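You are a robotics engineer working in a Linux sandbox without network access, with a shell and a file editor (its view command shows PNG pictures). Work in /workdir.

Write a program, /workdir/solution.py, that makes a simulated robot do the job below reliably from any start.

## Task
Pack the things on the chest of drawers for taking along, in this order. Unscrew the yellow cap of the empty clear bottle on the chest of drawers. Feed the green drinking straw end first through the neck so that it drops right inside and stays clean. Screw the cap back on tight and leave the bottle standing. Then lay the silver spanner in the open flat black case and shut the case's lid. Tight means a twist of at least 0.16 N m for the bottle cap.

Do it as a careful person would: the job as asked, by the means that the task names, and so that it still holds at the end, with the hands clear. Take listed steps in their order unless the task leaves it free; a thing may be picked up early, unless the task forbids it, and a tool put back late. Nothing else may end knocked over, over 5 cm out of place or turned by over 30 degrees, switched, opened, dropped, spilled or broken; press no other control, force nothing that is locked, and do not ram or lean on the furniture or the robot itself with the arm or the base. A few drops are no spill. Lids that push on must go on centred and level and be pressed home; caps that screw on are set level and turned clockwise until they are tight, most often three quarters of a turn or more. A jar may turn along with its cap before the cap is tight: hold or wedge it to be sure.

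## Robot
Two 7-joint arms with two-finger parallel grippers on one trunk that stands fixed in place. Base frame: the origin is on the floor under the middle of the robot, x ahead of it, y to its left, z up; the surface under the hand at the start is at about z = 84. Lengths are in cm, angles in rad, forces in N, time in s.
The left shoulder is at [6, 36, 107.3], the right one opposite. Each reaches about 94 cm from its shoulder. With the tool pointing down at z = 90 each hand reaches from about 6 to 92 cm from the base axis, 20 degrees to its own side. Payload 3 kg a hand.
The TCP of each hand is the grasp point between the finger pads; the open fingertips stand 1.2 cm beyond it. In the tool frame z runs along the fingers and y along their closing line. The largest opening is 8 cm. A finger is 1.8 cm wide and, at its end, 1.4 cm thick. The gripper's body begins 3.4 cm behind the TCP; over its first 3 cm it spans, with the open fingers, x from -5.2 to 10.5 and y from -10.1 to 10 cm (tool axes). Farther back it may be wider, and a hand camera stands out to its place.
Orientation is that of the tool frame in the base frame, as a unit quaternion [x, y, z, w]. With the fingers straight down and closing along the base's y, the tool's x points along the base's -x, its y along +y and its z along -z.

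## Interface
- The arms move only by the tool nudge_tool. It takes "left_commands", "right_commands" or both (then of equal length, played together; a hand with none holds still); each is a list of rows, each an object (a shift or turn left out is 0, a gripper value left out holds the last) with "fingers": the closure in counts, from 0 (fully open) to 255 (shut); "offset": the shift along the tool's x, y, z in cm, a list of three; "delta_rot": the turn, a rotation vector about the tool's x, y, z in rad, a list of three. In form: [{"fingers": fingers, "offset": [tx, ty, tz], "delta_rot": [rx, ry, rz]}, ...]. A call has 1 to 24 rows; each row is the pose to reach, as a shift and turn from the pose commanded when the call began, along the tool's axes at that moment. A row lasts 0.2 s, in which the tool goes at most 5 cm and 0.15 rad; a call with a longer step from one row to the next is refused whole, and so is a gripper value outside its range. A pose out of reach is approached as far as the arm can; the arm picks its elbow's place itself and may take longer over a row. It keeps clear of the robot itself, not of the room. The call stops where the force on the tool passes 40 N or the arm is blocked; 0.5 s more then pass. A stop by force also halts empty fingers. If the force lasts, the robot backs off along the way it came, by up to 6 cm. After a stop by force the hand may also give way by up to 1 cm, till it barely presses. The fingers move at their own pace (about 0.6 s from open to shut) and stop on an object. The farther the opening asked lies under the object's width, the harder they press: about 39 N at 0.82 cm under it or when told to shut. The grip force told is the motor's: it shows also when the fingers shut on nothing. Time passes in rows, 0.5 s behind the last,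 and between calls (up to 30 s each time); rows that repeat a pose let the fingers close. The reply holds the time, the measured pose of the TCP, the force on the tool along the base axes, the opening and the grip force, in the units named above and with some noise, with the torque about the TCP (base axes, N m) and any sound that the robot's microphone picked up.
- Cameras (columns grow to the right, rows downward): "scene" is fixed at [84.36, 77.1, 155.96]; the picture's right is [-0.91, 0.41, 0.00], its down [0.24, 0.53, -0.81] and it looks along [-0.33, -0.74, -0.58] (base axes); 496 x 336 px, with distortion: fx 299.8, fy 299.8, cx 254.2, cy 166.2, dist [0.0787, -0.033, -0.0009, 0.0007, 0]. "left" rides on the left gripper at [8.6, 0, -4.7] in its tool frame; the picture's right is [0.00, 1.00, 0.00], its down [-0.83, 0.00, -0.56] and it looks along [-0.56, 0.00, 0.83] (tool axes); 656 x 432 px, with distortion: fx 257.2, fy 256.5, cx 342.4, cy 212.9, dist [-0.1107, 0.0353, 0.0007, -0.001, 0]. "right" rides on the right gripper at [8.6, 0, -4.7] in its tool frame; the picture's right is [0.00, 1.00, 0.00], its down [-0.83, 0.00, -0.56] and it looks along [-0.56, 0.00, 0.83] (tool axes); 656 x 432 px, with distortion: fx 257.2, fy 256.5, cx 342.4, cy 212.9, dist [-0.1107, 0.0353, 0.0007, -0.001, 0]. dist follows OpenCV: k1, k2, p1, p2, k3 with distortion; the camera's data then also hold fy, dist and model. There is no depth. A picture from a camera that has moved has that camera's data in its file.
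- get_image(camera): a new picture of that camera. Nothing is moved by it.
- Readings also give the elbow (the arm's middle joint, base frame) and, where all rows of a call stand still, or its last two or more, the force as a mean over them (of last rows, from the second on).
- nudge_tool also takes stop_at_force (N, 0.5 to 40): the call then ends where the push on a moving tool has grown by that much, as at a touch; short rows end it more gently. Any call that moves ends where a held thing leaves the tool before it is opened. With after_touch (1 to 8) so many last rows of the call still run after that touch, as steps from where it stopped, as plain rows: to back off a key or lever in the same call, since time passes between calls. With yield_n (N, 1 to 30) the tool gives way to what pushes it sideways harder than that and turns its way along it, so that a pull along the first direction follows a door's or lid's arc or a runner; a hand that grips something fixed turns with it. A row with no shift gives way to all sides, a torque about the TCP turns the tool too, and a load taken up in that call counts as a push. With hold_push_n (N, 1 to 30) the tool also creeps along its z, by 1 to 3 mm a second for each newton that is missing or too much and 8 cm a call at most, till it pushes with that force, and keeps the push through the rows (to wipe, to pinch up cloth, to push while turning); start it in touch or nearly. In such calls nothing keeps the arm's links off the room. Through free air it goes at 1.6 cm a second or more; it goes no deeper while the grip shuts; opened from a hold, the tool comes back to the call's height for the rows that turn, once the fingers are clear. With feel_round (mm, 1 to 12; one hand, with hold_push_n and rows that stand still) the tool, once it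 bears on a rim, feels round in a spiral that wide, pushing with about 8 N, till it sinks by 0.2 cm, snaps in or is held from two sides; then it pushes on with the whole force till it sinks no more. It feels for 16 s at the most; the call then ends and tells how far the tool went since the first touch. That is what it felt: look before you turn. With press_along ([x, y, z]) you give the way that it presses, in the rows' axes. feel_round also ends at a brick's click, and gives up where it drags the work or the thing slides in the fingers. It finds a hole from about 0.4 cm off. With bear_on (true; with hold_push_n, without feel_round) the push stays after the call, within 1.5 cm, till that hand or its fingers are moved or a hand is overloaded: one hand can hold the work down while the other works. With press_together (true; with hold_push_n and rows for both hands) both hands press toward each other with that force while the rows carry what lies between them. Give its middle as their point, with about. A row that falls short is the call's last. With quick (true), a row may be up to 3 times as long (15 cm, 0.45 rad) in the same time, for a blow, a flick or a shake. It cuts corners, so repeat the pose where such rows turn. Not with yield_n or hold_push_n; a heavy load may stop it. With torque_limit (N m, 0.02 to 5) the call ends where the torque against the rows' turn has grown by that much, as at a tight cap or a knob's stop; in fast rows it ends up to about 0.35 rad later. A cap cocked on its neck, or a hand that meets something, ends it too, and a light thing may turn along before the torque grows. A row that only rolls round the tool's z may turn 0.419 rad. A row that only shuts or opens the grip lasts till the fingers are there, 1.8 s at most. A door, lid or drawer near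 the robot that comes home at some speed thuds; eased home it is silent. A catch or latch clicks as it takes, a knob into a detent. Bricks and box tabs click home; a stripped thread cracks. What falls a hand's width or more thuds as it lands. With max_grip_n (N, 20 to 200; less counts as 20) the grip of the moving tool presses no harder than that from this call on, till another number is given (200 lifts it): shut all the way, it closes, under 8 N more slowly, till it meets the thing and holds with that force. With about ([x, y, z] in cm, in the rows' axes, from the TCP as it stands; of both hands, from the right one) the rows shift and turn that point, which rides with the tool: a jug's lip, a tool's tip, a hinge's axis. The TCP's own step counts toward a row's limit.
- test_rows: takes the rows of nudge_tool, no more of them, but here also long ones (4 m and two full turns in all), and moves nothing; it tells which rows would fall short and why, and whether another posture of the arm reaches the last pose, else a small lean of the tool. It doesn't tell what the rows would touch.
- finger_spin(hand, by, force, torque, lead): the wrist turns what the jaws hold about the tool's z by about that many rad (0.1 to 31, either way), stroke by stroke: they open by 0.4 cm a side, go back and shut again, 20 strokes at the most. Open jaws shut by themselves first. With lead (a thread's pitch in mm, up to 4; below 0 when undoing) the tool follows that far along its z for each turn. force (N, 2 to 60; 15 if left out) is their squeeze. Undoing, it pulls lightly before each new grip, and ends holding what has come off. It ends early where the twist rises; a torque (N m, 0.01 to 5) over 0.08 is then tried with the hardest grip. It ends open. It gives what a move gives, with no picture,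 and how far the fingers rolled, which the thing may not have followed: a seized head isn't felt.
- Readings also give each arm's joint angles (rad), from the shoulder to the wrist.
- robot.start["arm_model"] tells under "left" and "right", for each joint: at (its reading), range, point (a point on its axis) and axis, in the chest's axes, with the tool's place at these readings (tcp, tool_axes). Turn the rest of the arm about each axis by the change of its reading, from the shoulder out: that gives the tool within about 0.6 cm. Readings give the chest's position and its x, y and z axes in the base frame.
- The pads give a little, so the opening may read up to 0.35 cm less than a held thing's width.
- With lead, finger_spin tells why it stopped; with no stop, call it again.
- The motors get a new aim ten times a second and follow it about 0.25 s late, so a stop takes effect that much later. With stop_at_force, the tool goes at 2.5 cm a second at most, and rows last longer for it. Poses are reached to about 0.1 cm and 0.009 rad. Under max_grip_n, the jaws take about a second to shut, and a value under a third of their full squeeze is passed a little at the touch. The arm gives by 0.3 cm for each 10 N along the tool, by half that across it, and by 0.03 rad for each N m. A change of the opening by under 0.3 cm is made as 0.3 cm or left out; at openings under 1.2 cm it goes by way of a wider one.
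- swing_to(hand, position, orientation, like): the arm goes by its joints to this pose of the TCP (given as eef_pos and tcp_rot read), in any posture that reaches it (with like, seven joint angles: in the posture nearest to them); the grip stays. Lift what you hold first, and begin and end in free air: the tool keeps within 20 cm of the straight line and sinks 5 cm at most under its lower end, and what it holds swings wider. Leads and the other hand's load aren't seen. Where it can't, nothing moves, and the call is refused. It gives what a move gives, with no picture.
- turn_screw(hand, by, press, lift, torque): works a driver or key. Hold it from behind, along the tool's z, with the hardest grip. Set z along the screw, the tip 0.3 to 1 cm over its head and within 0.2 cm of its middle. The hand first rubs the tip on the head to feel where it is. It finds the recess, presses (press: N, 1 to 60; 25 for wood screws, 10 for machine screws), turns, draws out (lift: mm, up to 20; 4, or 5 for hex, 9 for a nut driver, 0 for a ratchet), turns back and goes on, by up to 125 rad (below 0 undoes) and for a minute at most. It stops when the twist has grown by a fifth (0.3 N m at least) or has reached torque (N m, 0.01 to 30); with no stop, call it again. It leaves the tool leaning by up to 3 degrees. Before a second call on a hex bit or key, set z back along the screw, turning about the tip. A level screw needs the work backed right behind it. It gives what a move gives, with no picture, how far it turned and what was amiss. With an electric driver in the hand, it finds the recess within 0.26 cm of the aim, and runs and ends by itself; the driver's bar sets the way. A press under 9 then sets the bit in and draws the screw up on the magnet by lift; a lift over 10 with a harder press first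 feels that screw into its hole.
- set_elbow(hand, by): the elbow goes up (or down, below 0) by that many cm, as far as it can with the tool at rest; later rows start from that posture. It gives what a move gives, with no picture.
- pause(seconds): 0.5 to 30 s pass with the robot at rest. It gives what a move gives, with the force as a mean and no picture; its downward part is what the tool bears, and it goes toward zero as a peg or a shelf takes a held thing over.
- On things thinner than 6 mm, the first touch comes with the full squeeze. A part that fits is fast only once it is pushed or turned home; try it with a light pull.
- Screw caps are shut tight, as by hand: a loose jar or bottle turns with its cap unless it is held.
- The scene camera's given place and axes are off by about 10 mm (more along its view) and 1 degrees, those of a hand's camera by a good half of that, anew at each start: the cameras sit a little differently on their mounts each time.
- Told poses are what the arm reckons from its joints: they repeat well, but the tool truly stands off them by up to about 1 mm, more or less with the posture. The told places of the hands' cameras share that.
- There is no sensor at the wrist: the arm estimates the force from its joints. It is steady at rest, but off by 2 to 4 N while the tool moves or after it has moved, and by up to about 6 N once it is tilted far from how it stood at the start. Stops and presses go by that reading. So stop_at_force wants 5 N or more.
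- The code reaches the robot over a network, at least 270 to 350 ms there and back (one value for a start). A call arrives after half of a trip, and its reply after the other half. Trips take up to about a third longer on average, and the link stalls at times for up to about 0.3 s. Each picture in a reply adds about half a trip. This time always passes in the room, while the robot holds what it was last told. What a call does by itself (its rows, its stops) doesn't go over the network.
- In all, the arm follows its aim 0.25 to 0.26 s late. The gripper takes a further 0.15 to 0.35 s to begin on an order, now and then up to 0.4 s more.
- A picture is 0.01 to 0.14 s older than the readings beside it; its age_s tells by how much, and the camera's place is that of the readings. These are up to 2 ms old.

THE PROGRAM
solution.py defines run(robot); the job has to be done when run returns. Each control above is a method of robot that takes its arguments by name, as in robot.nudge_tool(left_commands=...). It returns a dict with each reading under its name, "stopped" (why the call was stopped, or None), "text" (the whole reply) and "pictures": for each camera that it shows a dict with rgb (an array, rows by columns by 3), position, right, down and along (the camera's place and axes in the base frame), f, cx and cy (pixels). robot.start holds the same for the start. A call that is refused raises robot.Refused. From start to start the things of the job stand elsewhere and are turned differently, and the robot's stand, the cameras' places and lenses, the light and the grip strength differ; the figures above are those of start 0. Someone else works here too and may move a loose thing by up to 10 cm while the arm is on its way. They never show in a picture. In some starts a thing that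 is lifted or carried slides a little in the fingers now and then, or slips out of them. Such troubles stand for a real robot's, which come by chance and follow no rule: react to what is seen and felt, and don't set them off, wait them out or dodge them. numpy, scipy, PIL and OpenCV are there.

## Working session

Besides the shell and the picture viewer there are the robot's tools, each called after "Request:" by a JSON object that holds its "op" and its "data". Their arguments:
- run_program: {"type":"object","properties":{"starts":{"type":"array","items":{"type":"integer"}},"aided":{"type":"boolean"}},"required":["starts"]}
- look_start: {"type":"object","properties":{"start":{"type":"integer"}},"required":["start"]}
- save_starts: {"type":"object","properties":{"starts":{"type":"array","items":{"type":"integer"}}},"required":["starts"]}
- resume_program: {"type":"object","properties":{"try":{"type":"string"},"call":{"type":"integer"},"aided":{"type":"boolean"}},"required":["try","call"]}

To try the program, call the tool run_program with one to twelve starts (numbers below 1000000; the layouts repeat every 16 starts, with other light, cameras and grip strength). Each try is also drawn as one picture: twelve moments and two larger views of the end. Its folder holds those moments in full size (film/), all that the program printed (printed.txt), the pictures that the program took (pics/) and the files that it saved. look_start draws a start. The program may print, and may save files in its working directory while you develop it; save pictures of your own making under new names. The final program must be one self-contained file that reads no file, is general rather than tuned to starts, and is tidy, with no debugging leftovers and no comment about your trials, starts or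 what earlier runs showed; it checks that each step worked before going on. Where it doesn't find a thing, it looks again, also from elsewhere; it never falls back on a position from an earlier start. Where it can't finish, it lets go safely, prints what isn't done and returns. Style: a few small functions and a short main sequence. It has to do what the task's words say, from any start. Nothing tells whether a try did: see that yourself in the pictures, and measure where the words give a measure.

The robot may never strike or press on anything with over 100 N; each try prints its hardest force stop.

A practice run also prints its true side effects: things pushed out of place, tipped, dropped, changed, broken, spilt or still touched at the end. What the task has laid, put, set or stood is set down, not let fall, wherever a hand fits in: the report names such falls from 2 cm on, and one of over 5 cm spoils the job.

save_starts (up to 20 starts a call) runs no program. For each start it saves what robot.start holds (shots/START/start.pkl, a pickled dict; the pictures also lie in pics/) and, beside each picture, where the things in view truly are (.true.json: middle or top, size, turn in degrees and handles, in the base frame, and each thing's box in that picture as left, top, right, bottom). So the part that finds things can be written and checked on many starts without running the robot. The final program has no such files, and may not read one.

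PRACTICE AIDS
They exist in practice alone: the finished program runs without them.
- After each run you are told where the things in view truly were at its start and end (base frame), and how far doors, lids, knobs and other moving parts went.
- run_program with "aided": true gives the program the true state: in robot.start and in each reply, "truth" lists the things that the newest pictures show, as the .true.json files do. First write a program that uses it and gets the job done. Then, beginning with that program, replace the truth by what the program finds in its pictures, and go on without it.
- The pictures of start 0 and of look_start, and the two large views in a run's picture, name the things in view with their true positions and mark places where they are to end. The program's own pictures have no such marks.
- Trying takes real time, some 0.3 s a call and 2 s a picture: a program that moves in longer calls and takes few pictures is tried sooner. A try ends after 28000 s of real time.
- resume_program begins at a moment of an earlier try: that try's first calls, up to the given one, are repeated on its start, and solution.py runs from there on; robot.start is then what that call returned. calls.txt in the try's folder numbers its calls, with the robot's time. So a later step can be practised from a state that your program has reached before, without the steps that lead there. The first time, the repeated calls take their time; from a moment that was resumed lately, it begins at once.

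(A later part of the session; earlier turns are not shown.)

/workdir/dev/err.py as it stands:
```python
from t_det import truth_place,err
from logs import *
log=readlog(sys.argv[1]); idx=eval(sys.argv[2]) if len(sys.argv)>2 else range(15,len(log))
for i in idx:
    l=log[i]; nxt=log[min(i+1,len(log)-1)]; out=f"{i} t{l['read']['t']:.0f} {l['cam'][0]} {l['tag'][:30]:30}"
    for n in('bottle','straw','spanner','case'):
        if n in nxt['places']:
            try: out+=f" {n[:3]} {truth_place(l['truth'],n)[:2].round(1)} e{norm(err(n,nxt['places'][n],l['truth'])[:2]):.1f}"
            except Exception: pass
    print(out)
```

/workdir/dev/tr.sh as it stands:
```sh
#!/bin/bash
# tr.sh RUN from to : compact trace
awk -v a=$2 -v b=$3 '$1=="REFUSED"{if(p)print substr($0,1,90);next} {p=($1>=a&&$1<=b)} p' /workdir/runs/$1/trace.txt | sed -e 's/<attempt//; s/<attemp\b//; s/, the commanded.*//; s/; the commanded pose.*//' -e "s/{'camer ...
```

Request:
{"op": "run_program", "data": {"starts": [41,42,43,48,19,6,35,39,44,45,46,47], "aided": true}}

```text
start 41: the program ran to its end; ended at 523 s after 254 calls; force stops 0; side effects: none; picture: runs/033_start41/film.png
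truly, at the start (base frame, cm): empty bottle middle [74.0, -1.5, 95.2], turned -146.0 degrees; drinking straw middle [77.6, 21.0, 84.3], turned 135.0 degrees; spare bottle top [74.0, -1.5, 84.4], turned -146.0 degrees; spanner middle [56.8, -9.6, 84.3], turned -129.0 degrees; tool case top [67.0, -17.5, 84.4], turned -140.0 degrees; tool case lid middle [73.7, -25.4, 92.8], turned to 115.0 degrees (shut 0.0, open 115.0); bottle cap middle [74.0, -1.5, 106.0], turned -146.0 degrees
truly, at the end (base frame, cm): empty bottle middle [73.7, -1.3, 95.2], turned -142.0 degrees; drinking straw middle [73.7, -1.3, 95.1], turned 133.0 degrees; spare bottle top [73.7, -1.3, 84.4], turned -142.0 degrees; spanner middle [65.9, -16.2, 84.7], turned -140.0 degrees; tool case top [67.3, -17.5, 84.4], turned -140.0 degrees; tool case lid middle [67.3, -17.4, 88.6], turned to -0.0 degrees (shut 0.0, open 115.0); tool case middle [67.3, -17.5, 85.7], turned -140.0 degrees; bottle cap middle [73.7, -1.3, 106.0], turned -38.0 degrees
truly, parts that move: tool case lid turns from 0 (shut) to 115 (open) degrees: 115 at the start, -0 to 115 on the way, -0 at the end; desk fan vanes turns from 0 (shut) to 180 (open) degrees: 0 at the start, 0 to 0 on the way, 0 at the end; top chest drawer slides from 0 (shut) to 343 (open) mm: 0 at the start, 0 to 0 on the way, 0 at the end; desk fan speed dial turns from 0 (shut) to 120 (open) degrees: 0 at the start, 0 to 0 on the way, 0 at the end
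feed_straw: the fingers have missed the straw
put_bottle_back: the right hand has not got to its aim
Done.

start 42: the program ran to its end; ended at 295 s after 145 calls; force stops 0; side effects: spare bottle tipped; spare bottle was pushed out of place; picture: runs/033_start42/film.png
truly, at the start (base frame, cm): empty bottle middle [63.6, 7.8, 95.2], turned -29.0 degrees; drinking straw middle [81.1, 17.5, 84.3], turned 135.0 degrees; spare bottle top [63.6, 7.8, 84.4], turned -29.0 degrees; spanner middle [75.4, -3.1, 84.3], turned -35.0 degrees; tool case top [69.6, -19.0, 84.4], turned -86.0 degrees; tool case lid middle [80.0, -18.2, 92.8], turned to 115.0 degrees (shut 0.0, open 115.0); bottle cap middle [63.6, 7.8, 106.0], turned -29.0 degrees
truly, at the end (base frame, cm): drinking straw middle [61.9, 1.6, 84.3], turned -45.0 degrees; spanner middle [75.4, -3.1, 84.3], turned -35.0 degrees; tool case top [69.6, -19.0, 84.4], turned -86.0 degrees; tool case lid middle [80.0, -18.2, 92.8], turned to 115.0 degrees (shut 0.0, open 115.0); bottle cap middle [53.6, -12.3, 84.7], turned -90.0 degrees; tool case middle [69.6, -19.0, 85.7], turned -86.0 degrees; top chest drawer middle [77.4, 7.4, 71.4], slid to 0.0 (shut 0.0, open 34.3); desk fan speed dial middle [96.5, 20.7, 88.7], turned to 0.0 degrees (shut 0.0, open 120.0); desk fan middle [102.2, 16.7, 103.9], turned -125.0 degrees; desk fan vanes middle [98.8, 19.1, 110.5], turned to 0.0 degrees (shut 0.0, open 180.0); desk fan plug middle [102.3, -9.0, 104.0], turned -135.0 degrees; desk fan cord middle [104.9, -2.7, 87.8]; second chest drawer middle [77.4, 7.5, 54.0], slid to 0.0 (shut 0.0, open 34.3)
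truly, parts that move: tool case lid turns from 0 (shut) to 115 (open) degrees: 115 at the start, 115 to 115 on the way, 115 at the end; desk fan vanes turns from 0 (shut) to 180 (open) degrees: 0 at the start, 0 to 0 on the way, 0 at the end; top chest drawer slides from 0 (shut) to 343 (open) mm: 0 at the start, 0 to 0 on the way, 0 at the end; desk fan speed dial turns from 0 (shut) to 120 (open) degrees: 0 at the start, 0 to 0 on the way, 0 at the end; second chest drawer slides from 0 (shut) to 343 (open) mm: 0 at the start, 0 to 0 on the way, 0 at the end
feed_straw: the bottle is not to be seen
feed_straw: the bottle has moved
feed_straw: the left hand cannot bring the straw over the bottle
feed_straw: the left hand cannot bring the straw over the bottle
feed_straw: the left hand cannot bring the straw over the bottle
feed_straw: the left hand cannot bring the straw over the bottle
feed_straw: the left hand cannot bring the straw over the bottle
feed_straw: the left hand cannot bring the straw over the bottle
Not done: feed_straw, screw_cap_on, put_bottle_back, lay_spanner, lower_lid, latch_lid, put_case_back

start 43: the program ran to its end; ended at 388 s after 188 calls; force stops 0; side effects: none; picture: runs/033_start43/film.png
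truly, at the start (base frame, cm): empty bottle middle [63.2, 9.5, 95.2], turned 119.0 degrees; drinking straw middle [77.6, 21.0, 84.3], turned 135.0 degrees; spare bottle top [63.2, 9.5, 84.4], turned 119.0 degrees; spanner middle [46.0, -6.4, 84.3], turned 61.0 degrees; tool case top [71.9, -13.6, 84.4], turned 91.0 degrees; tool case lid middle [61.6, -13.8, 92.8], turned to 115.0 degrees (shut 0.0, open 115.0); bottle cap middle [63.2, 9.5, 106.0], turned 119.0 degrees
truly, at the end (base frame, cm): empty bottle middle [63.0, 7.4, 95.2], turned 122.0 degrees; drinking straw middle [63.2, 6.8, 95.1], turned 113.0 degrees; spare bottle top [63.0, 7.4, 84.4], turned 122.0 degrees; spanner middle [72.1, -13.1, 84.7], turned 90.0 degrees; tool case top [71.9, -13.6, 84.4], turned 91.0 degrees; tool case lid middle [72.0, -13.6, 88.6], turned to -0.0 degrees (shut 0.0, open 115.0); tool case middle [71.9, -13.6, 85.7], turned 91.0 degrees; desk fan plug middle [98.8, -5.5, 104.0], turned -135.0 degrees; bottle cap middle [63.0, 7.4, 106.0], turned 107.0 degrees; desk fan cord middle [101.4, 0.9, 87.8]; top chest drawer middle [73.9, 11.0, 71.4], slid to 0.0 (shut 0.0, open 34.3); desk fan middle [98.7, 20.2, 103.9], turned -125.0 degrees; desk fan vanes middle [95.3, 22.6, 110.5], turned to 0.0 degrees (shut 0.0, open 180.0); desk fan speed dial middle [92.9, 24.3, 88.7], turned to 0.0 degrees (shut 0.0, open 120.0)
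truly, parts that move: tool case lid turns from 0 (shut) to 115 (open) degrees: 115 at the start, -0 to 115 on the way, -0 at the end; desk fan vanes turns from 0 (shut) to 180 (open) degrees: 0 at the start, 0 to 0 on the way, 0 at the end; top chest drawer slides from 0 (shut) to 343 (open) mm: 0 at the start, 0 to 0 on the way, 0 at the end; desk fan speed dial turns from 0 (shut) to 120 (open) degrees: 0 at the start, 0 to 0 on the way, 0 at the end; second chest drawer slides from 0 (shut) to 343 (open) mm: 0 at the start, 0 to 0 on the way, 0 at the end
put_bottle_back: the bottle has moved
Done.

start 48: the program ran to its end; ended at 334 s after 154 calls; force stops 0; side effects: none; picture: runs/033_start48/film.png
truly, at the start (base frame, cm): empty bottle middle [65.0, 5.4, 95.2], turned 145.0 degrees; drinking straw middle [74.0, 24.5, 84.3], turned 135.0 degrees; spare bottle top [65.0, 5.4, 84.4], turned 145.0 degrees; spanner middle [58.5, 18.2, 84.3], turned 62.0 degrees; tool case top [56.5, -10.4, 84.4], turned -119.0 degrees; tool case lid middle [65.6, -15.4, 92.8], turned to 115.0 degrees (shut 0.0, open 115.0); bottle cap middle [65.0, 5.4, 106.0], turned 145.0 degrees
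truly, at the end (base frame, cm): empty bottle middle [64.9, 5.2, 95.2], turned 146.0 degrees; drinking straw middle [64.6, 5.2, 95.1], turned 170.0 degrees; spare bottle top [64.9, 5.2, 84.4], turned 146.0 degrees; tool case top [56.3, -10.2, 84.4], turned -119.0 degrees; tool case lid middle [56.2, -10.2, 88.6], turned to -0.0 degrees (shut 0.0, open 115.0); tool case middle [56.3, -10.2, 85.7], turned -119.0 degrees; bottle cap middle [64.9, 5.2, 106.0], turned -19.0 degrees; top chest drawer middle [70.3, 14.5, 71.4], slid to 0.0 (shut 0.0, open 34.3); desk fan plug middle [95.3, -1.9, 104.0], turned -135.0 degrees
truly, parts that move: tool case lid turns from 0 (shut) to 115 (open) degrees: 115 at the start, -0 to 115 on the way, -0 at the end; desk fan vanes turns from 0 (shut) to 180 (open) degrees: 0 at the start, 0 to 0 on the way, 0 at the end; top chest drawer slides from 0 (shut) to 343 (open) mm: 0 at the start, 0 to 0 on the way, 0 at the end; desk fan speed dial turns from 0 (shut) to 120 (open) degrees: 0 at the start, 0 to 0 on the way, 0 at the end
Done.

start 19: the program ran to its end; ended at 381 s after 187 calls; force stops 0; side effects: none; picture: runs/033_start19/film.png
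truly, at the start (base frame, cm): empty bottle middle [58.3, 11.4, 95.2], turned -76.0 degrees; drinking straw middle [77.6, 21.0, 84.3], turned 135.0 degrees; spare bottle top [58.3, 11.4, 84.4], turned -76.0 degrees; spanner middle [44.3, -4.1, 84.3], turned -121.0 degrees; tool case top [67.8, -9.7, 84.4], turned 36.0 degrees; tool case lid middle [61.8, -1.3, 92.8], turned to 115.0 degrees (shut 0.0, open 115.0); bottle cap middle [58.3, 11.4, 106.0], turned -76.0 degrees
truly, at the end (base frame, cm): empty bottle middle [58.1, 13.9, 95.2], turned -77.0 degrees; drinking straw middle [58.1, 13.8, 95.1], turned 129.0 degrees; spare bottle top [58.1, 13.9, 84.4], turned -77.0 degrees; spanner middle [67.6, -10.5, 84.7], turned -147.0 degrees; tool case lid middle [67.9, -9.7, 88.6], turned to -0.0 degrees (shut 0.0, open 115.0); tool case middle [67.9, -9.6, 85.7], turned 35.0 degrees; desk fan plug middle [98.8, -5.5, 104.0], turned -135.0 degrees; bottle cap middle [58.1, 13.9, 106.0], turned -62.0 degrees; desk fan cord middle [101.4, 0.9, 87.8]; top chest drawer middle [73.9, 11.0, 71.4], slid to 0.0 (shut 0.0, open 34.3); desk fan vanes middle [95.3, 22.6, 110.5], turned to 0.0 degrees (shut 0.0, open 180.0); desk fan middle [98.7, 20.2, 103.9], turned -125.0 degrees
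truly, parts that move: tool case lid turns from 0 (shut) to 115 (open) degrees: 115 at the start, -0 to 115 on the way, -0 at the end; desk fan vanes turns from 0 (shut) to 180 (open) degrees: 0 at the start, 0 to 0 on the way, 0 at the end; top chest drawer slides from 0 (shut) to 343 (open) mm: 0 at the start, 0 to 0 on the way, 0 at the end; desk fan speed dial turns from 0 (shut) to 120 (open) degrees: 0 at the start, 0 to 0 on the way, 0 at the end; second chest drawer slides from 0 (shut) to 343 (open) mm: 0 at the start, 0 to 0 on the way, 0 at the end
put_bottle_back: the bottle has moved
Done.

start 6: the program ran to its end; ended at 386 s after 183 calls; force stops 0; side effects: none; picture: runs/033_start6/film.png
truly, at the start (base frame, cm): empty bottle middle [63.6, 16.3, 95.2], turned 95.0 degrees; drinking straw middle [77.6, 21.0, 84.3], turned 135.0 degrees; spare bottle top [63.6, 16.3, 84.4], turned 95.0 degrees; spanner middle [55.2, 1.3, 84.3], turned 65.0 degrees; tool case top [64.9, -19.9, 84.4], turned 73.0 degrees; tool case lid middle [55.0, -16.9, 92.8], turned to 115.0 degrees (shut 0.0, open 115.0); bottle cap middle [63.6, 16.3, 106.0], turned 95.0 degrees
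truly, at the end (base frame, cm): empty bottle middle [63.5, 16.0, 95.2], turned 89.0 degrees; drinking straw middle [63.1, 15.6, 95.1], turned 169.0 degrees; spare bottle top [63.5, 16.0, 84.4], turned 89.0 degrees; spanner middle [65.7, -19.3, 84.7], turned 75.0 degrees; tool case top [65.0, -19.9, 84.4], turned 73.0 degrees; tool case lid middle [65.0, -20.0, 88.6], turned to -0.0 degrees (shut 0.0, open 115.0); tool case middle [65.0, -19.9, 85.7], turned 73.0 degrees; desk fan plug middle [98.8, -5.5, 104.0], turned -135.0 degrees; bottle cap middle [63.5, 16.0, 106.0], turned -88.0 degrees; desk fan cord middle [101.4, 0.9, 87.8]
truly, parts that move: tool case lid turns from 0 (shut) to 115 (open) degrees: 115 at the start, -0 to 115 on the way, -0 at the end; desk fan vanes turns from 0 (shut) to 180 (open) degrees: 0 at the start, 0 to 0 on the way, 0 at the end; top chest drawer slides from 0 (shut) to 343 (open) mm: 0 at the start, 0 to 0 on the way, 0 at the end; desk fan speed dial turns from 0 (shut) to 120 (open) degrees: 0 at the start, 0 to 0 on the way, 0 at the end; second chest drawer slides from 0 (shut) to 343 (open) mm: 0 at the start, 0 to 0 on the way, 0 at the end
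Done.

start 35: the program ran to its end; ended at 437 s after 204 calls; force stops 0; side effects: none; picture: runs/033_start35/film.png
truly, at the start (base frame, cm): empty bottle middle [58.3, 11.4, 95.2], turned -76.0 degrees; drinking straw middle [77.6, 21.0, 84.3], turned 135.0 degrees; spare bottle top [58.3, 11.4, 84.4], turned -76.0 degrees; spanner middle [44.3, -4.1, 84.3], turned -121.0 degrees; tool case top [67.8, -9.7, 84.4], turned 36.0 degrees; tool case lid middle [61.8, -1.3, 92.8], turned to 115.0 degrees (shut 0.0, open 115.0); bottle cap middle [58.3, 11.4, 106.0], turned -76.0 degrees
truly, at the end (base frame, cm): empty bottle middle [58.5, 11.1, 95.2], turned -83.0 degrees; drinking straw middle [59.1, 10.8, 95.1], turned 120.0 degrees; spare bottle top [58.5, 11.1, 84.4], turned -83.0 degrees; spanner middle [69.4, -10.9, 84.7], turned -146.0 degrees; tool case lid middle [68.3, -9.5, 88.6], turned to -0.0 degrees (shut 0.0, open 115.0); tool case middle [68.3, -9.4, 85.7], turned 33.0 degrees; bottle cap middle [58.5, 11.1, 106.0], turned -111.0 degrees; desk fan plug middle [98.8, -5.5, 104.0], turned -135.0 degrees; desk fan cord middle [101.4, 0.9, 87.8]; top chest drawer middle [73.9, 11.0, 71.4], slid to 0.0 (shut 0.0, open 34.3); desk fan middle [98.7, 20.2, 103.9], turned -125.0 degrees; desk fan vanes middle [95.3, 22.6, 110.5], turned to 0.0 degrees (shut 0.0, open 180.0)
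truly, parts that move: tool case lid turns from 0 (shut) to 115 (open) degrees: 115 at the start, -0 to 115 on the way, -0 at the end; desk fan vanes turns from 0 (shut) to 180 (open) degrees: 0 at the start, 0 to 0 on the way, 0 at the end; top chest drawer slides from 0 (shut) to 343 (open) mm: 0 at the start, 0 to 0 on the way, 0 at the end; desk fan speed dial turns from 0 (shut) to 120 (open) degrees: 0 at the start, 0 to 0 on the way, 0 at the end; second chest drawer slides from 0 (shut) to 343 (open) mm: 0 at the start, 0 to 0 on the way, 0 at the end
Done.

start 39: the program ran to its end; ended at 437 s after 213 calls; force stops 1, the hardest at 40 N; side effects: none; picture: runs/033_start39/film.png
truly, at the start (base frame, cm): empty bottle middle [62.5, 58.1, 95.2], turned 162.0 degrees; drinking straw middle [35.0, 69.7, 84.3], turned 180.0 degrees; spare bottle top [62.5, 58.1, 84.4], turned 162.0 degrees; spanner middle [33.2, 38.8, 84.3], turned 118.0 degrees; tool case top [55.4, 34.4, 84.4], turned -82.0 degrees; tool case lid middle [65.6, 35.9, 92.8], turned to 115.0 degrees (shut 0.0, open 115.0); bottle cap middle [62.5, 58.1, 106.0], turned 162.0 degrees; desk fan vanes middle [46.4, 83.3, 110.5], turned to 0.0 degrees (shut 0.0, open 180.0); desk fan plug middle [68.7, 66.0, 104.0], turned -90.0 degrees
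truly, at the end (base frame, cm): empty bottle middle [61.5, 57.0, 95.2], turned 159.0 degrees; drinking straw middle [61.4, 57.1, 95.1], turned 128.0 degrees; spare bottle top [61.5, 57.0, 84.4], turned 159.0 degrees; tool case top [56.0, 34.2, 84.4], turned -86.0 degrees; tool case lid middle [55.9, 34.1, 88.6], turned to -0.0 degrees (shut 0.0, open 115.0); tool case middle [56.0, 34.2, 85.7], turned -86.0 degrees; bottle cap middle [61.5, 57.0, 106.0], turned 114.0 degrees; top chest drawer middle [39.5, 60.0, 71.4], slid to 0.0 (shut 0.0, open 34.3); desk fan plug middle [68.7, 66.0, 104.0], turned -90.0 degrees; desk fan cord middle [66.1, 72.3, 87.8]; desk fan vanes middle [46.4, 83.3, 110.5], turned to 0.0 degrees (shut 0.0, open 180.0)
truly, parts that move: tool case lid turns from 0 (shut) to 115 (open) degrees: 115 at the start, -0 to 115 on the way, -0 at the end; desk fan vanes turns from 0 (shut) to 180 (open) degrees: 0 at the start, 0 to 0 on the way, 0 at the end; desk fan speed dial turns from 0 (shut) to 120 (open) degrees: 0 at the start, 0 to 0 on the way, 0 at the end; top chest drawer slides from 0 (shut) to 343 (open) mm: 0 at the start, 0 to 0 on the way, 0 at the end; second chest drawer slides from 0 (shut) to 343 (open) mm: 0 at the start, 0 to 0 on the way, 0 at the end
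feed_straw: stopped in row 2 (left hand): the force on the tool passed its limit at 40 N (the readings are from after the stop); the commanded pose is now the measured one
put_case_back: the right hand has not got to its aim
Done.

start 44: the program ran to its end; ended at 403 s after 200 calls; force stops 0; side effects: none; picture: runs/033_start44/film.png
truly, at the start (base frame, cm): empty bottle middle [73.4, -1.7, 95.2], turned -28.0 degrees; drinking straw middle [81.1, 17.5, 84.3], turned 135.0 degrees; spare bottle top [73.4, -1.7, 84.4], turned -28.0 degrees; spanner middle [55.4, -6.2, 84.3], turned 14.0 degrees; tool case top [65.8, -14.8, 84.4], turned -135.0 degrees; tool case lid middle [73.1, -22.2, 92.8], turned to 115.0 degrees (shut 0.0, open 115.0); bottle cap middle [73.4, -1.7, 106.0], turned -28.0 degrees
truly, at the end (base frame, cm): empty bottle middle [73.4, -1.6, 95.2], turned -32.0 degrees; drinking straw middle [74.0, -2.0, 95.1], turned 115.0 degrees; spare bottle top [73.4, -1.6, 84.4], turned -32.0 degrees; spanner middle [64.8, -13.0, 84.7], turned 44.0 degrees; tool case top [65.8, -14.7, 84.4], turned -135.0 degrees; tool case lid middle [65.8, -14.7, 88.6], turned to -0.0 degrees (shut 0.0, open 115.0); bottle cap middle [73.4, -1.6, 106.0], turned -10.0 degrees; tool case middle [65.8, -14.7, 85.7], turned -135.0 degrees; desk fan plug middle [102.3, -9.0, 104.0], turned -135.0 degrees; top chest drawer middle [77.4, 7.4, 71.4], slid to 0.0 (shut 0.0, open 34.3)
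truly, parts that move: tool case lid turns from 0 (shut) to 115 (open) degrees: 115 at the start, -0 to 115 on the way, -0 at the end; desk fan vanes turns from 0 (shut) to 180 (open) degrees: 0 at the start, 0 to 0 on the way, 0 at the end; top chest drawer slides from 0 (shut) to 343 (open) mm: 0 at the start, 0 to 0 on the way, 0 at the end; desk fan speed dial turns from 0 (shut) to 120 (open) degrees: 0 at the start, 0 to 0 on the way, 0 at the end; second chest drawer slides from 0 (shut) to 343 (open) mm: 0 at the start, 0 to 0 on the way, 0 at the end
Done.

start 45: the program ran to its end; ended at 282 s after 161 calls; force stops 0; side effects: spare bottle was pushed out of place; picture: runs/033_start45/film.png
truly, at the start (base frame, cm): empty bottle middle [82.0, -7.1, 95.2], turned -55.0 degrees; drinking straw middle [81.1, 17.5, 84.3], turned 135.0 degrees; spare bottle top [82.0, -7.1, 84.4], turned -55.0 degrees; spanner middle [65.3, -3.9, 84.3], turned -74.0 degrees; tool case top [63.3, -25.5, 84.4], turned 155.0 degrees; tool case lid middle [59.0, -34.9, 92.8], turned to 115.0 degrees (shut 0.0, open 115.0)
truly, at the end (base frame, cm): empty bottle middle [56.0, -6.7, 95.2], turned -53.0 degrees; drinking straw middle [78.8, 1.5, 84.3], turned 45.0 degrees; spanner middle [65.3, -3.9, 84.3], turned -74.0 degrees; tool case top [63.3, -25.5, 84.4], turned 155.0 degrees; tool case lid middle [59.0, -34.9, 92.8], turned to 115.0 degrees (shut 0.0, open 115.0); bottle cap middle [78.8, -15.5, 84.7], turned -47.0 degrees; tool case middle [63.3, -25.5, 85.7], turned 155.0 degrees; desk fan plug middle [102.3, -9.0, 104.0], turned -135.0 degrees; desk fan speed dial middle [96.5, 20.7, 88.7], turned to 0.0 degrees (shut 0.0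, open 120.0); desk fan middle [102.2, 16.7, 103.9], turned -125.0 degrees; desk fan cord middle [104.9, -2.7, 87.8]; desk fan vanes middle [98.8, 19.1, 110.5], turned to 0.0 degrees (shut 0.0, open 180.0)
truly, parts that move: tool case lid turns from 0 (shut) to 115 (open) degrees: 115 at the start, 115 to 115 on the way, 115 at the end; desk fan vanes turns from 0 (shut) to 180 (open) degrees: 0 at the start, 0 to 0 on the way, 0 at the end; top chest drawer slides from 0 (shut) to 343 (open) mm: 0 at the start, 0 to 0 on the way, 0 at the end; desk fan speed dial turns from 0 (shut) to 120 (open) degrees: 0 at the start, 0 to 0 on the way, 0 at the end
feed_straw: the straw is not to be seen in the hand
feed_straw: the straw is not to be seen in the hand
feed_straw: the straw is not to be seen in the hand
feed_straw: the straw is not to be seen in the hand
feed_straw: the straw is not to be seen in the hand
feed_straw: the straw is not to be seen in the hand
feed_straw: the straw is not to be seen in the hand
feed_straw: the straw is not to be seen in the hand
Not done: feed_straw, screw_cap_on, put_bottle_back, lay_spanner, lower_lid, latch_lid, put_case_back

start 46: the program ran to its end; ended at 425 s after 204 calls; force stops 1, the hardest at 40 N; side effects: none; picture: runs/033_start46/film.png
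truly, at the start (base frame, cm): empty bottle middle [81.1, 12.0, 95.2], turned -22.0 degrees; drinking straw middle [77.6, 28.1, 84.3], turned 135.0 degrees; spare bottle top [81.1, 12.0, 84.4], turned -22.0 degrees; spanner middle [59.9, 16.3, 84.3], turned -88.0 degrees; tool case top [68.9, -4.0, 84.4], turned 166.0 degrees; tool case lid middle [66.4, -14.0, 92.8], turned to 115.0 degrees (shut 0.0, open 115.0); bottle cap middle [81.1, 12.0, 106.0], turned -22.0 degrees
truly, at the end (base frame, cm): empty bottle middle [80.5, 12.0, 95.2], turned -18.0 degrees; drinking straw middle [80.2, 12.1, 95.1], turned 121.0 degrees; spare bottle top [80.5, 12.0, 84.4], turned -18.0 degrees; tool case top [68.9, -3.7, 84.4], turned 167.0 degrees; tool case lid middle [68.9, -3.7, 88.6], turned to -0.0 degrees (shut 0.0, open 115.0); bottle cap middle [80.5, 12.0, 106.0], turned -47.0 degrees; tool case middle [68.9, -3.7, 85.7], turned 167.0 degrees; desk fan plug middle [98.8, 1.6, 104.0], turned -135.0 degrees; desk fan cord middle [101.4, 7.9, 87.8]; top chest drawer middle [73.9, 18.0, 71.4], slid to 0.0 (shut 0.0, open 34.3); desk fan vanes middle [95.3, 29.7, 110.5], turned to 0.0 degrees (shut 0.0, open 180.0); desk fan middle [98.7, 27.3, 103.9], turned -125.0 degrees; desk fan speed dial middle [92.9, 31.3, 88.7], turned to 0.0 degrees (shut 0.0, open 120.0)
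truly, parts that move: tool case lid turns from 0 (shut) to 115 (open) degrees: 115 at the start, -0 to 115 on the way, -0 at the end; desk fan vanes turns from 0 (shut) to 180 (open) degrees: 0 at the start, 0 to 0 on the way, 0 at the end; top chest drawer slides from 0 (shut) to 343 (open) mm: 0 at the start, 0 to 0 on the way, 0 at the end; desk fan speed dial turns from 0 (shut) to 120 (open) degrees: 0 at the start, 0 to 0 on the way, 0 at the end; second chest drawer slides from 0 (shut) to 343 (open) mm: 0 at the start, 0 to 0 on the way, 0 at the end
latch_lid: the case has moved
Done.

start 47: the program ran to its end; ended at 414 s after 196 calls; force stops 1, the hardest at 40 N; side effects: none; picture: runs/033_start47/film.png
truly, at the start (base frame, cm): empty bottle middle [70.4, 9.8, 95.2], turned 35.0 degrees; drinking straw middle [74.0, 24.5, 84.3], turned 135.0 degrees; spare bottle top [70.4, 9.8, 84.4], turned 35.0 degrees; spanner middle [43.6, 4.7, 84.3], turned -104.0 degrees; tool case top [57.1, -15.1, 84.4], turned 122.0 degrees; tool case lid middle [48.4, -20.6, 92.8], turned to 115.0 degrees (shut 0.0, open 115.0); bottle cap middle [70.4, 9.8, 106.0], turned 35.0 degrees; desk fan vanes middle [91.7, 26.1, 110.5], turned to 0.0 degrees (shut 0.0, open 180.0)
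truly, at the end (base frame, cm): empty bottle middle [70.4, 10.5, 95.2], turned 39.0 degrees; drinking straw middle [70.6, 9.8, 95.1], turned 145.0 degrees; spare bottle top [70.4, 10.5, 84.4], turned 39.0 degrees; spanner middle [59.5, -14.6, 84.7], turned -60.0 degrees; tool case top [57.3, -15.0, 84.4], turned 122.0 degrees; tool case lid middle [57.4, -15.0, 88.6], turned to -0.0 degrees (shut 0.0, open 115.0); tool case middle [57.3, -15.0, 85.7], turned 122.0 degrees; bottle cap middle [70.4, 10.5, 106.0], turned -111.0 degrees; desk fan plug middle [95.3, -1.9, 104.0], turned -135.0 degrees; top chest drawer middle [70.3, 14.5, 71.4], slid to 0.0 (shut 0.0, open 34.3); desk fan cord middle [97.8, 4.4, 87.8]
truly, parts that move: tool case lid turns from 0 (shut) to 115 (open) degrees: 115 at the start, -0 to 115 on the way, -0 at the end; desk fan vanes turns from 0 (shut) to 180 (open) degrees: 0 at the start, 0 to 0 on the way, 0 at the end; top chest drawer slides from 0 (shut) to 343 (open) mm: 0 at the start, 0 to 0 on the way, 0 at the end; desk fan speed dial turns from 0 (shut) to 120 (open) degrees: 0 at the start, 0 to 0 on the way, 0 at the end; second chest drawer slides from 0 (shut) to 343 (open) mm: 0 at the start, 0 to 0 on the way, 0 at the end
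Done.
```

```bash
cd /workdir; dev/tr.sh 033_start42 52 84 170; python dev/err.py 033_start42 "range(19,30)"
```

```text
52 t97.0 picture<look_again<approach<hold_bottle<unscrew_cap< L [62.39,6.19,98.5] F[-1.0,-0.2,1.4] w8.0 g0.1  pic19
53 t99.0 move<hold_bottle<unscrew_cap L  [60.83,0.42,98.03] F[-1.5,0.7,1.1] w8.0 g0.2 
54 t100.9 grip<hold_bottle<unscrew_cap L {max_grip_n: 30} [60.81,0.39,98.06] F[-1.4,0.0,0.5] w5.25 g30.9 
55 t104.1 swing<approach<unscrew_cap R  [60.69,0.09,113.0] F[0.4,-1.2,-0.4] w7.98 g0.1  dq0.01
56 t105.1 move<approach<unscrew_cap R  [60.79,0.02,113.01] F[-0.4,-1.1,-0.5] w7.98 g0.0 
57 t105.1 picture<look_again<approach<unscrew_cap R [60.79,0.02,113.01] F[-0.4,-1.1,-0.5] w7.98 g0.0  pic20
58 t107.0 move<approach<unscrew_cap R  [60.59,0.2,110.49] F[-0.9,-1.1,1.0] w7.98 g0.1 
59 t107.0 picture<look_again<approach<unscrew_cap R [60.59,0.2,110.49] F[-0.9,-1.1,1.0] w7.98 g0.1  pic21
60 t108.8 move<unscrew_cap R  [60.56,0.25,106.47] F[-0.1,-2.1,-0.4] w7.98 g0.1 
61 t142.4 spin<twist_off<unscrew_cap R {by: -12,force: 30,lead: -3} [60.67,0.29,107.49] F[1.2,-1.4,-1.1] w3.02 g30.6 {stopped: it has come off its thread and is still hel
62 t143.6 move<take_cap<twist_off<unscrew_cap R  [60.7,0.26,111.95] F[0.7,-2.5,-1.5] w3.02 g30.7 
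63 t147.4 swing<look<watch_neck<feed_straw R  [66.08,-16.18,126.29] F[0.3,-1.2,-0.4] w3.02 g29.8  dq0.06
64 t147.4 picture<look<watch_neck<feed_straw R [66.08,-16.18,126.29] F[0.3,-1.2,-0.4] w3.02 g29.8  pic22
65 t149.1 grip<let_go<feed_straw L [60.82,0.4,98.09] F[-0.7,-1.1,0.7] w7.96 g0.1 
66 t151.1 move<withdraw<let_go<feed_straw L  [63.65,11.03,101.04] F[-1.9,-0.9,1.6] w7.96 g0.0 
67 t151.1 picture<feed_straw L [63.65,11.03,101.04] F[-1.9,-0.9,1.6] w7.96 g0.0  pic23
68 t151.1 picture<feed_straw R [66.12,-16.17,126.29] F[0.4,-2.5,-1.7] w3.02 g31.4  pic24
69 t153.8 grip<pick_straw<feed_straw L [63.67,11.04,100.99] F[-2.1,-0.8,1.7] w0.0 g23.4 
70 t157.2 swing<approach<pick_straw<feed_straw L  [49.72,19.46,93.41] F[0.3,-1.0,-1.0] w0.0 g23.0  dq0.01
71 t159.8 swing<approach<pick_straw<feed_straw L  [62.04,12.34,103.58] F[0.4,-1.0,-0.5] w0.0 g22.6  dq0.01
72 t162.4 swing<approach<pick_straw<feed_straw L  [75.37,11.68,97.31] F[-1.3,-0.8,0.7] w0.0 g23.2  dq0.03
73 t163.9 move<approach<pick_straw<feed_straw L  [75.38,11.64,97.3] F[-1.2,-0.8,0.4] w2.5 g0.1 
74 t163.9 picture<look_again<approach<pick_straw<feed_straw<at L [75.38,11.64,97.3] F[-1.2,-0.8,0.4] w2.5 g0.1  pic25
75 t166.1 move<approach<pick_straw<feed_straw L  [75.32,11.79,89.34] F[-1.0,-1.3,0.1] w2.5 g0.1 
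76 t166.1 picture<look_again<approach<pick_straw<feed_straw<at L [75.32,11.79,89.34] F[-1.0,-1.3,0.1] w2.5 g0.1  pic26
77 t167.8 move<pick_straw<feed_straw L  [75.27,11.71,85.27] F[-2.1,-0.8,2.8] w2.5 g0.1 
78 t169.2 grip<pick_straw<feed_straw L [75.27,11.71,85.26] F[-1.5,-1.0,0.8] w0.63 g0.7 
79 t171.3 move<take_rod<pick_straw<feed_straw L  [75.2,11.65,93.23] F[-0.7,-0.6,1.3] w0.63 g0.9 
80 t174.6 swing<feed_straw L  [71.34,7.53,95.71] F[-0.3,0.1,-0.6] w0.63 g1.0  dq0.02
81 t177.3 swing<feed_straw L  [72.48,3.73,130.63] F[-3.0,1.3,2.2] w0.63 g0.9  dq0.02
82 t179.0 swing<feed_straw L  [60.0,0.07,129.62] F[-2.3,2.2,3.4] w0.63 g1.4  dq0.11
83 t179.0 picture<feed_straw L [60.0,0.07,129.62] F[-2.3,2.2,3.4] w0.63 g1.4  pic27
84 t179.0 picture<feed_straw R [66.1,-16.16,126.27] F[1.5,-2.1,-0.8] w3.02 g30.4  pic28
19 t97 l look_again<approach<hold_bottl bot [60.8  0.1] e0.1 str [81.1 17.5] e0.0 spa [75.4 -3.1] e0.1 cas [ 69.6 -19. ] e0.2
20 t105 r look_again<approach<unscrew_ca bot [60.8  0.2] e0.2 str [81.1 17.5] e0.0 spa [75.4 -3.1] e0.1 cas [ 69.6 -19. ] e0.2
21 t107 r look_again<approach<unscrew_ca bot [60.8  0.2] e0.2 str [81.1 17.5] e0.0 spa [75.4 -3.1] e0.1 cas [ 69.6 -19. ] e0.2
22 t147 r look<watch_neck<feed_straw<att bot [60.8  0.2] e0.2 str [81.1 17.5] e0.0 spa [75.4 -3.1] e0.1 cas [ 69.6 -19. ] e0.2
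23 t151 l feed_straw<attempt             bot [60.9  0.3] e0.3 str [81.1 17.5] e0.0 spa [75.4 -3.1] e0.1 cas [ 69.6 -19. ] e0.2
24 t151 r feed_straw<attempt             bot [60.9  0.3] e0.0 str [81.1 17.5] e0.0 spa [75.4 -3.1] e0.1 cas [ 69.6 -19. ] e0.2
25 t164 l look_again<approach<pick_straw bot [60.9  0.3] e0.0 str [81.1 17.5] e0.1 spa [75.4 -3.1] e0.1 cas [ 69.6 -19. ] e0.2
26 t166 l look_again<approach<pick_straw bot [60.9  0.3] e0.0 str [81.1 17.5] e0.1 spa [75.4 -3.1] e0.1 cas [ 69.6 -19. ] e0.2
27 t179 l feed_straw<attempt             bot [60.9  0.3] e0.0 str [60.9  0.2] e26.5 spa [75.4 -3.1] e0.1 cas [ 69.6 -19. ] e0.2
28 t179 r feed_straw<attempt             bot [60.9  0.3] e0.0 str [60.9  0.2] e26.5 spa [75.4 -3.1] e0.1 cas [ 69.6 -19. ] e0.2
29 t187 r look<search<look_again<feed_st bot [60.9  0.3] e0.0 str [60.9  0.2] e26.5 spa [75.4 -3.1] e0.1 cas [ 69.6 -19. ] e0.2
```

```bash
cd /workdir; for s in 39 46 47; do echo == $s; n=$(grep -m1 "stops so far\|passed its limit" runs/033_start$s/trace.txt | cut -d' ' -f1); dev/tr.sh 033_start$s $((n-4)) $((n+2)) 230; done
```

```text
== 39
75 t166.1 move<approach<pick_straw<feed_straw L  [35.18,61.48,97.38] F[-1.5,1.1,-0.3] w2.5 g0.1 
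76 t166.1 picture<look_again<approach<pick_straw<feed_straw<at L [35.18,61.48,97.38] F[-1.5,1.1,-0.3] w2.5 g0.1  pic25
77 t168.2 move<approach<pick_straw<feed_straw L  [35.1,61.68,89.27] F[-1.3,1.6,0.5] w2.5 g0.2 
78 t168.2 picture<look_again<approach<pick_straw<feed_straw<at L [35.1,61.68,89.27] F[-1.3,1.6,0.5] w2.5 g0.2  pic26
79 t170.2 move<pick_straw<feed_straw L  [34.99,61.65,85.28] F[-0.4,1.2,-0.7] w2.5 g0.1 {stopped: row 2 (left hand): the force on the tool passed its limit at 40 N (the readings are from after the stop)
REFUSED ---- feed_straw: row 2 (left hand): the force on the tool passed its li
80 t171.2 grip<let_go<clear_hands<recover L [34.97,61.65,85.27] F[-0.1,0.2,-1.0] w2.5 g0.1 {stops so far: 1,the hardest at 40 N}
81 t173.2 move<withdraw<let_go<clear_hands<recover L  [35.01,61.69,97.34] F[-2.5,-0.1,-3.0] w2.5 g0.1 {stops so far: 1,the hardest at 40 N}
== 46
163 t353.9 picture<look_again<approach<lay_spanner R [68.79,-2.37,91.17] F[-0.6,3.0,-0.3] w0.94 g44.2  pic51
164 t355.8 move<lay_spanner R  [69.06,-1.67,87.0] F[-0.3,3.2,0.3] w0.94 g43.8 
165 t358.3 move<touch<lay_spanner R {stop_at_force: 5} [69.14,-1.63,86.06] F[1.0,2.2,0.0] w0.94 g43.6 {stopped: "row 8 (right hand): FORCE
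166 t359.4 move<lay_spanner R  [69.11,-1.64,86.22] F[-0.2,1.9,-0.9] w0.94 g44.1 
167 t361.0 grip<let_go<lay_spanner R [69.11,-1.64,86.24] F[0.7,-0.2,-1.7] w1.43 g0.2 {stopped: row 1 (right hand): the force on the tool passed its limit at 40 N (the readings are from after the stop)
168 t363.1 move<withdraw<let_go<lay_spanner R  [69.5,0.33,100.05] F[0.3,1.7,0.2] w1.43 g0.0 {stops so far: 1,the hardest at 40 N}
169 t363.1 picture<look_again<lay_spanner R [69.5,0.33,100.05] F[0.3,1.7,0.2] w1.43 g0.0  pic52
== 47
156 t341.6 picture<look_again<approach<lay_spanner R [59.33,-14.1,90.98] F[-2.0,-0.9,0.6] w0.97 g32.1  pic49
157 t343.4 move<lay_spanner R  [59.3,-14.3,87.02] F[-2.0,1.2,0.9] w0.97 g31.7 
158 t345.6 move<touch<lay_spanner R {stop_at_force: 5} [59.38,-14.28,86.1] F[-1.8,0.2,2.4] w0.97 g31.8 {stopped: "row 7 (right hand): FORCE
159 t346.7 move<lay_spanner R  [59.38,-14.28,86.28] F[-1.1,-0.2,0.8] w0.97 g32.4 
160 t347.9 grip<let_go<lay_spanner R [59.38,-14.27,86.34] F[-0.4,1.1,1.9] w1.66 g0.0 {stopped: row 1 (right hand): the force on the tool passed its limit at 40 N (the readings are from after the stop)
161 t349.9 move<withdraw<let_go<lay_spanner R  [61.05,-13.19,100.08] F[-2.2,-0.8,1.3] w1.66 g0.1 {stops so far: 1,the hardest at 40 N}
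162 t349.9 picture<look_again<lay_spanner R [61.05,-13.19,100.08] F[-2.2,-0.8,1.3] w1.66 g0.1  pic50
```

```bash
cd /workdir; dev/tr.sh 033_start42 85 104 140; python dev/err.py 033_start42 "range(29,40)" | cut -c1-90; python dev/logs.py 033_start42 "[22,24,28,29,30,31]" 3 600
```

```text
85 t182.8 swing<look<search<look_again<feed_straw R  [59.1,-15.61,123.07] F[3.3,-0.5,-0.3] w3.02 g30.8  dq0.00
86 t184.6 swing<look<search<look_again<feed_straw R  [54.32,-19.34,111.16] F[3.5,-2.4,-0.2] w3.02 g30.9  dq0.03
87 t186.7 swing<look<search<look_again<feed_straw R  [45.97,-20.48,105.22] F[0.9,-1.8,-0.8] w3.02 g30.6  dq0.06
88 t186.7 picture<look<search<look_again<feed_straw R [45.97,-20.48,105.22] F[0.9,-1.8,-0.8] w3.02 g30.6  pic29
89 t190.1 swing<look<search<look_again<feed_straw R  [55.12,-29.11,105.15] F[1.6,-1.3,-0.9] w3.02 g30.6  dq0.01
90 t192.3 swing<look<search<look_again<feed_straw R  [62.13,-27.5,106.36] F[-0.9,-1.8,-1.4] w3.02 g30.5  dq0.03
91 t194.3 swing<look<search<look_again<feed_straw R  [50.25,-18.02,108.07] F[1.6,-2.5,-0.5] w3.02 g30.8  dq0.01
92 t194.3 picture<look<search<look_again<feed_straw R [50.25,-18.02,108.07] F[1.6,-2.5,-0.5] w3.02 g30.8  pic30
93 t196.9 swing<look<search<look_again<feed_straw R  [53.98,-19.87,108.99] F[2.0,-1.7,-0.9] w3.02 g30.5  dq0.05
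94 t196.9 picture<look<search<look_again<feed_straw R [53.98,-19.87,108.99] F[2.0,-1.7,-0.9] w3.02 g30.5  pic31
95 t200.9 swing<look<search<look_again<feed_straw R  [57.71,-21.75,119.24] F[2.6,-0.8,-1.4] w3.02 g31.1  dq0.15
96 t202.8 swing<look<search<look_again<feed_straw R  [64.44,-21.26,112.14] F[2.5,-2.1,0.5] w3.02 g30.6  dq0.01
97 t204.9 swing<look<search<look_again<feed_straw R  [72.91,-8.72,118.57] F[2.7,-1.1,-0.8] w3.02 g30.9  dq0.06
98 t204.9 picture<look<search<look_again<feed_straw R [72.91,-8.72,118.57] F[2.7,-1.1,-0.8] w3.02 g30.9  pic32
99 t209.1 swing<look<search<look_again<feed_straw R  [71.81,-18.51,104.67] F[2.4,0.0,-0.2] w3.02 g30.1  dq0.03
100 t209.1 picture<look<search<look_again<feed_straw R [71.81,-18.51,104.67] F[2.4,0.0,-0.2] w3.02 g30.1  pic33
101 t211.9 swing<look<search<look_again<feed_straw R  [71.98,-15.78,109.34] F[2.0,-2.1,-1.9] w3.02 g30.8  dq0.01
102 t211.9 picture<look<search<look_again<feed_straw R [71.98,-15.78,109.34] F[2.0,-2.1,-1.9] w3.02 g30.8  pic34
REFUSED ---- feed_straw: the bottle is not to be seen
103 t215.5 swing<look<search<recover R  [68.14,-16.33,106.93] F[1.7,-1.4,-0.6] w3.02 g30.7  dq0.06
104 t217.0 swing<look<search<recover R  [62.01,-15.92,103.77] F[3.1,-2.4,-0.7] w3.02 g30.9  dq0.06
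29 t187 r look<search<look_again<feed_st bot [60.9  0.3] e0.0 str [60.9  0.2] e26.5 spa [7
30 t194 r look<search<look_again<feed_st bot [60.9  0.3] e0.0 str [60.9  0.2] e26.5 spa [7
31 t197 r look<search<look_again<feed_st bot [60.9  0.3] e0.0 str [60.9  0.2] e26.5 spa [7
32 t205 r look<search<look_again<feed_st bot [60.9  0.3] e0.0 str [60.9  0.2] e26.5 spa [7
33 t209 r look<search<look_again<feed_st bot [60.9  0.3] e0.0 str [60.9  0.2] e26.5 spa [7
34 t212 r look<search<look_again<feed_st bot [60.9  0.3] e0.0 str [60.9  0.2] e26.5 spa [7
35 t219 r look<search<recover<attempt    bot [60.9  0.3] e0.0 str [60.9  0.2] e26.5 spa [7
36 t225 r look<search<recover<attempt    bot [60.9  0.3] e0.0 str [60.9  0.2] e26.5 spa [7
37 t230 r look<search<recover<attempt    bot [60.9  0.3] e2.2 str [60.9  0.2] e26.5 spa [7
38 t237 r look<watch_neck<feed_straw<att bot [60.9  0.3] e2.2 str [60.9  0.2] e26.5 spa [7
39 t239 l feed_straw<attempt             bot [60.9  0.3] e2.2 str [62.1  2.1] e24.3 spa [7
```

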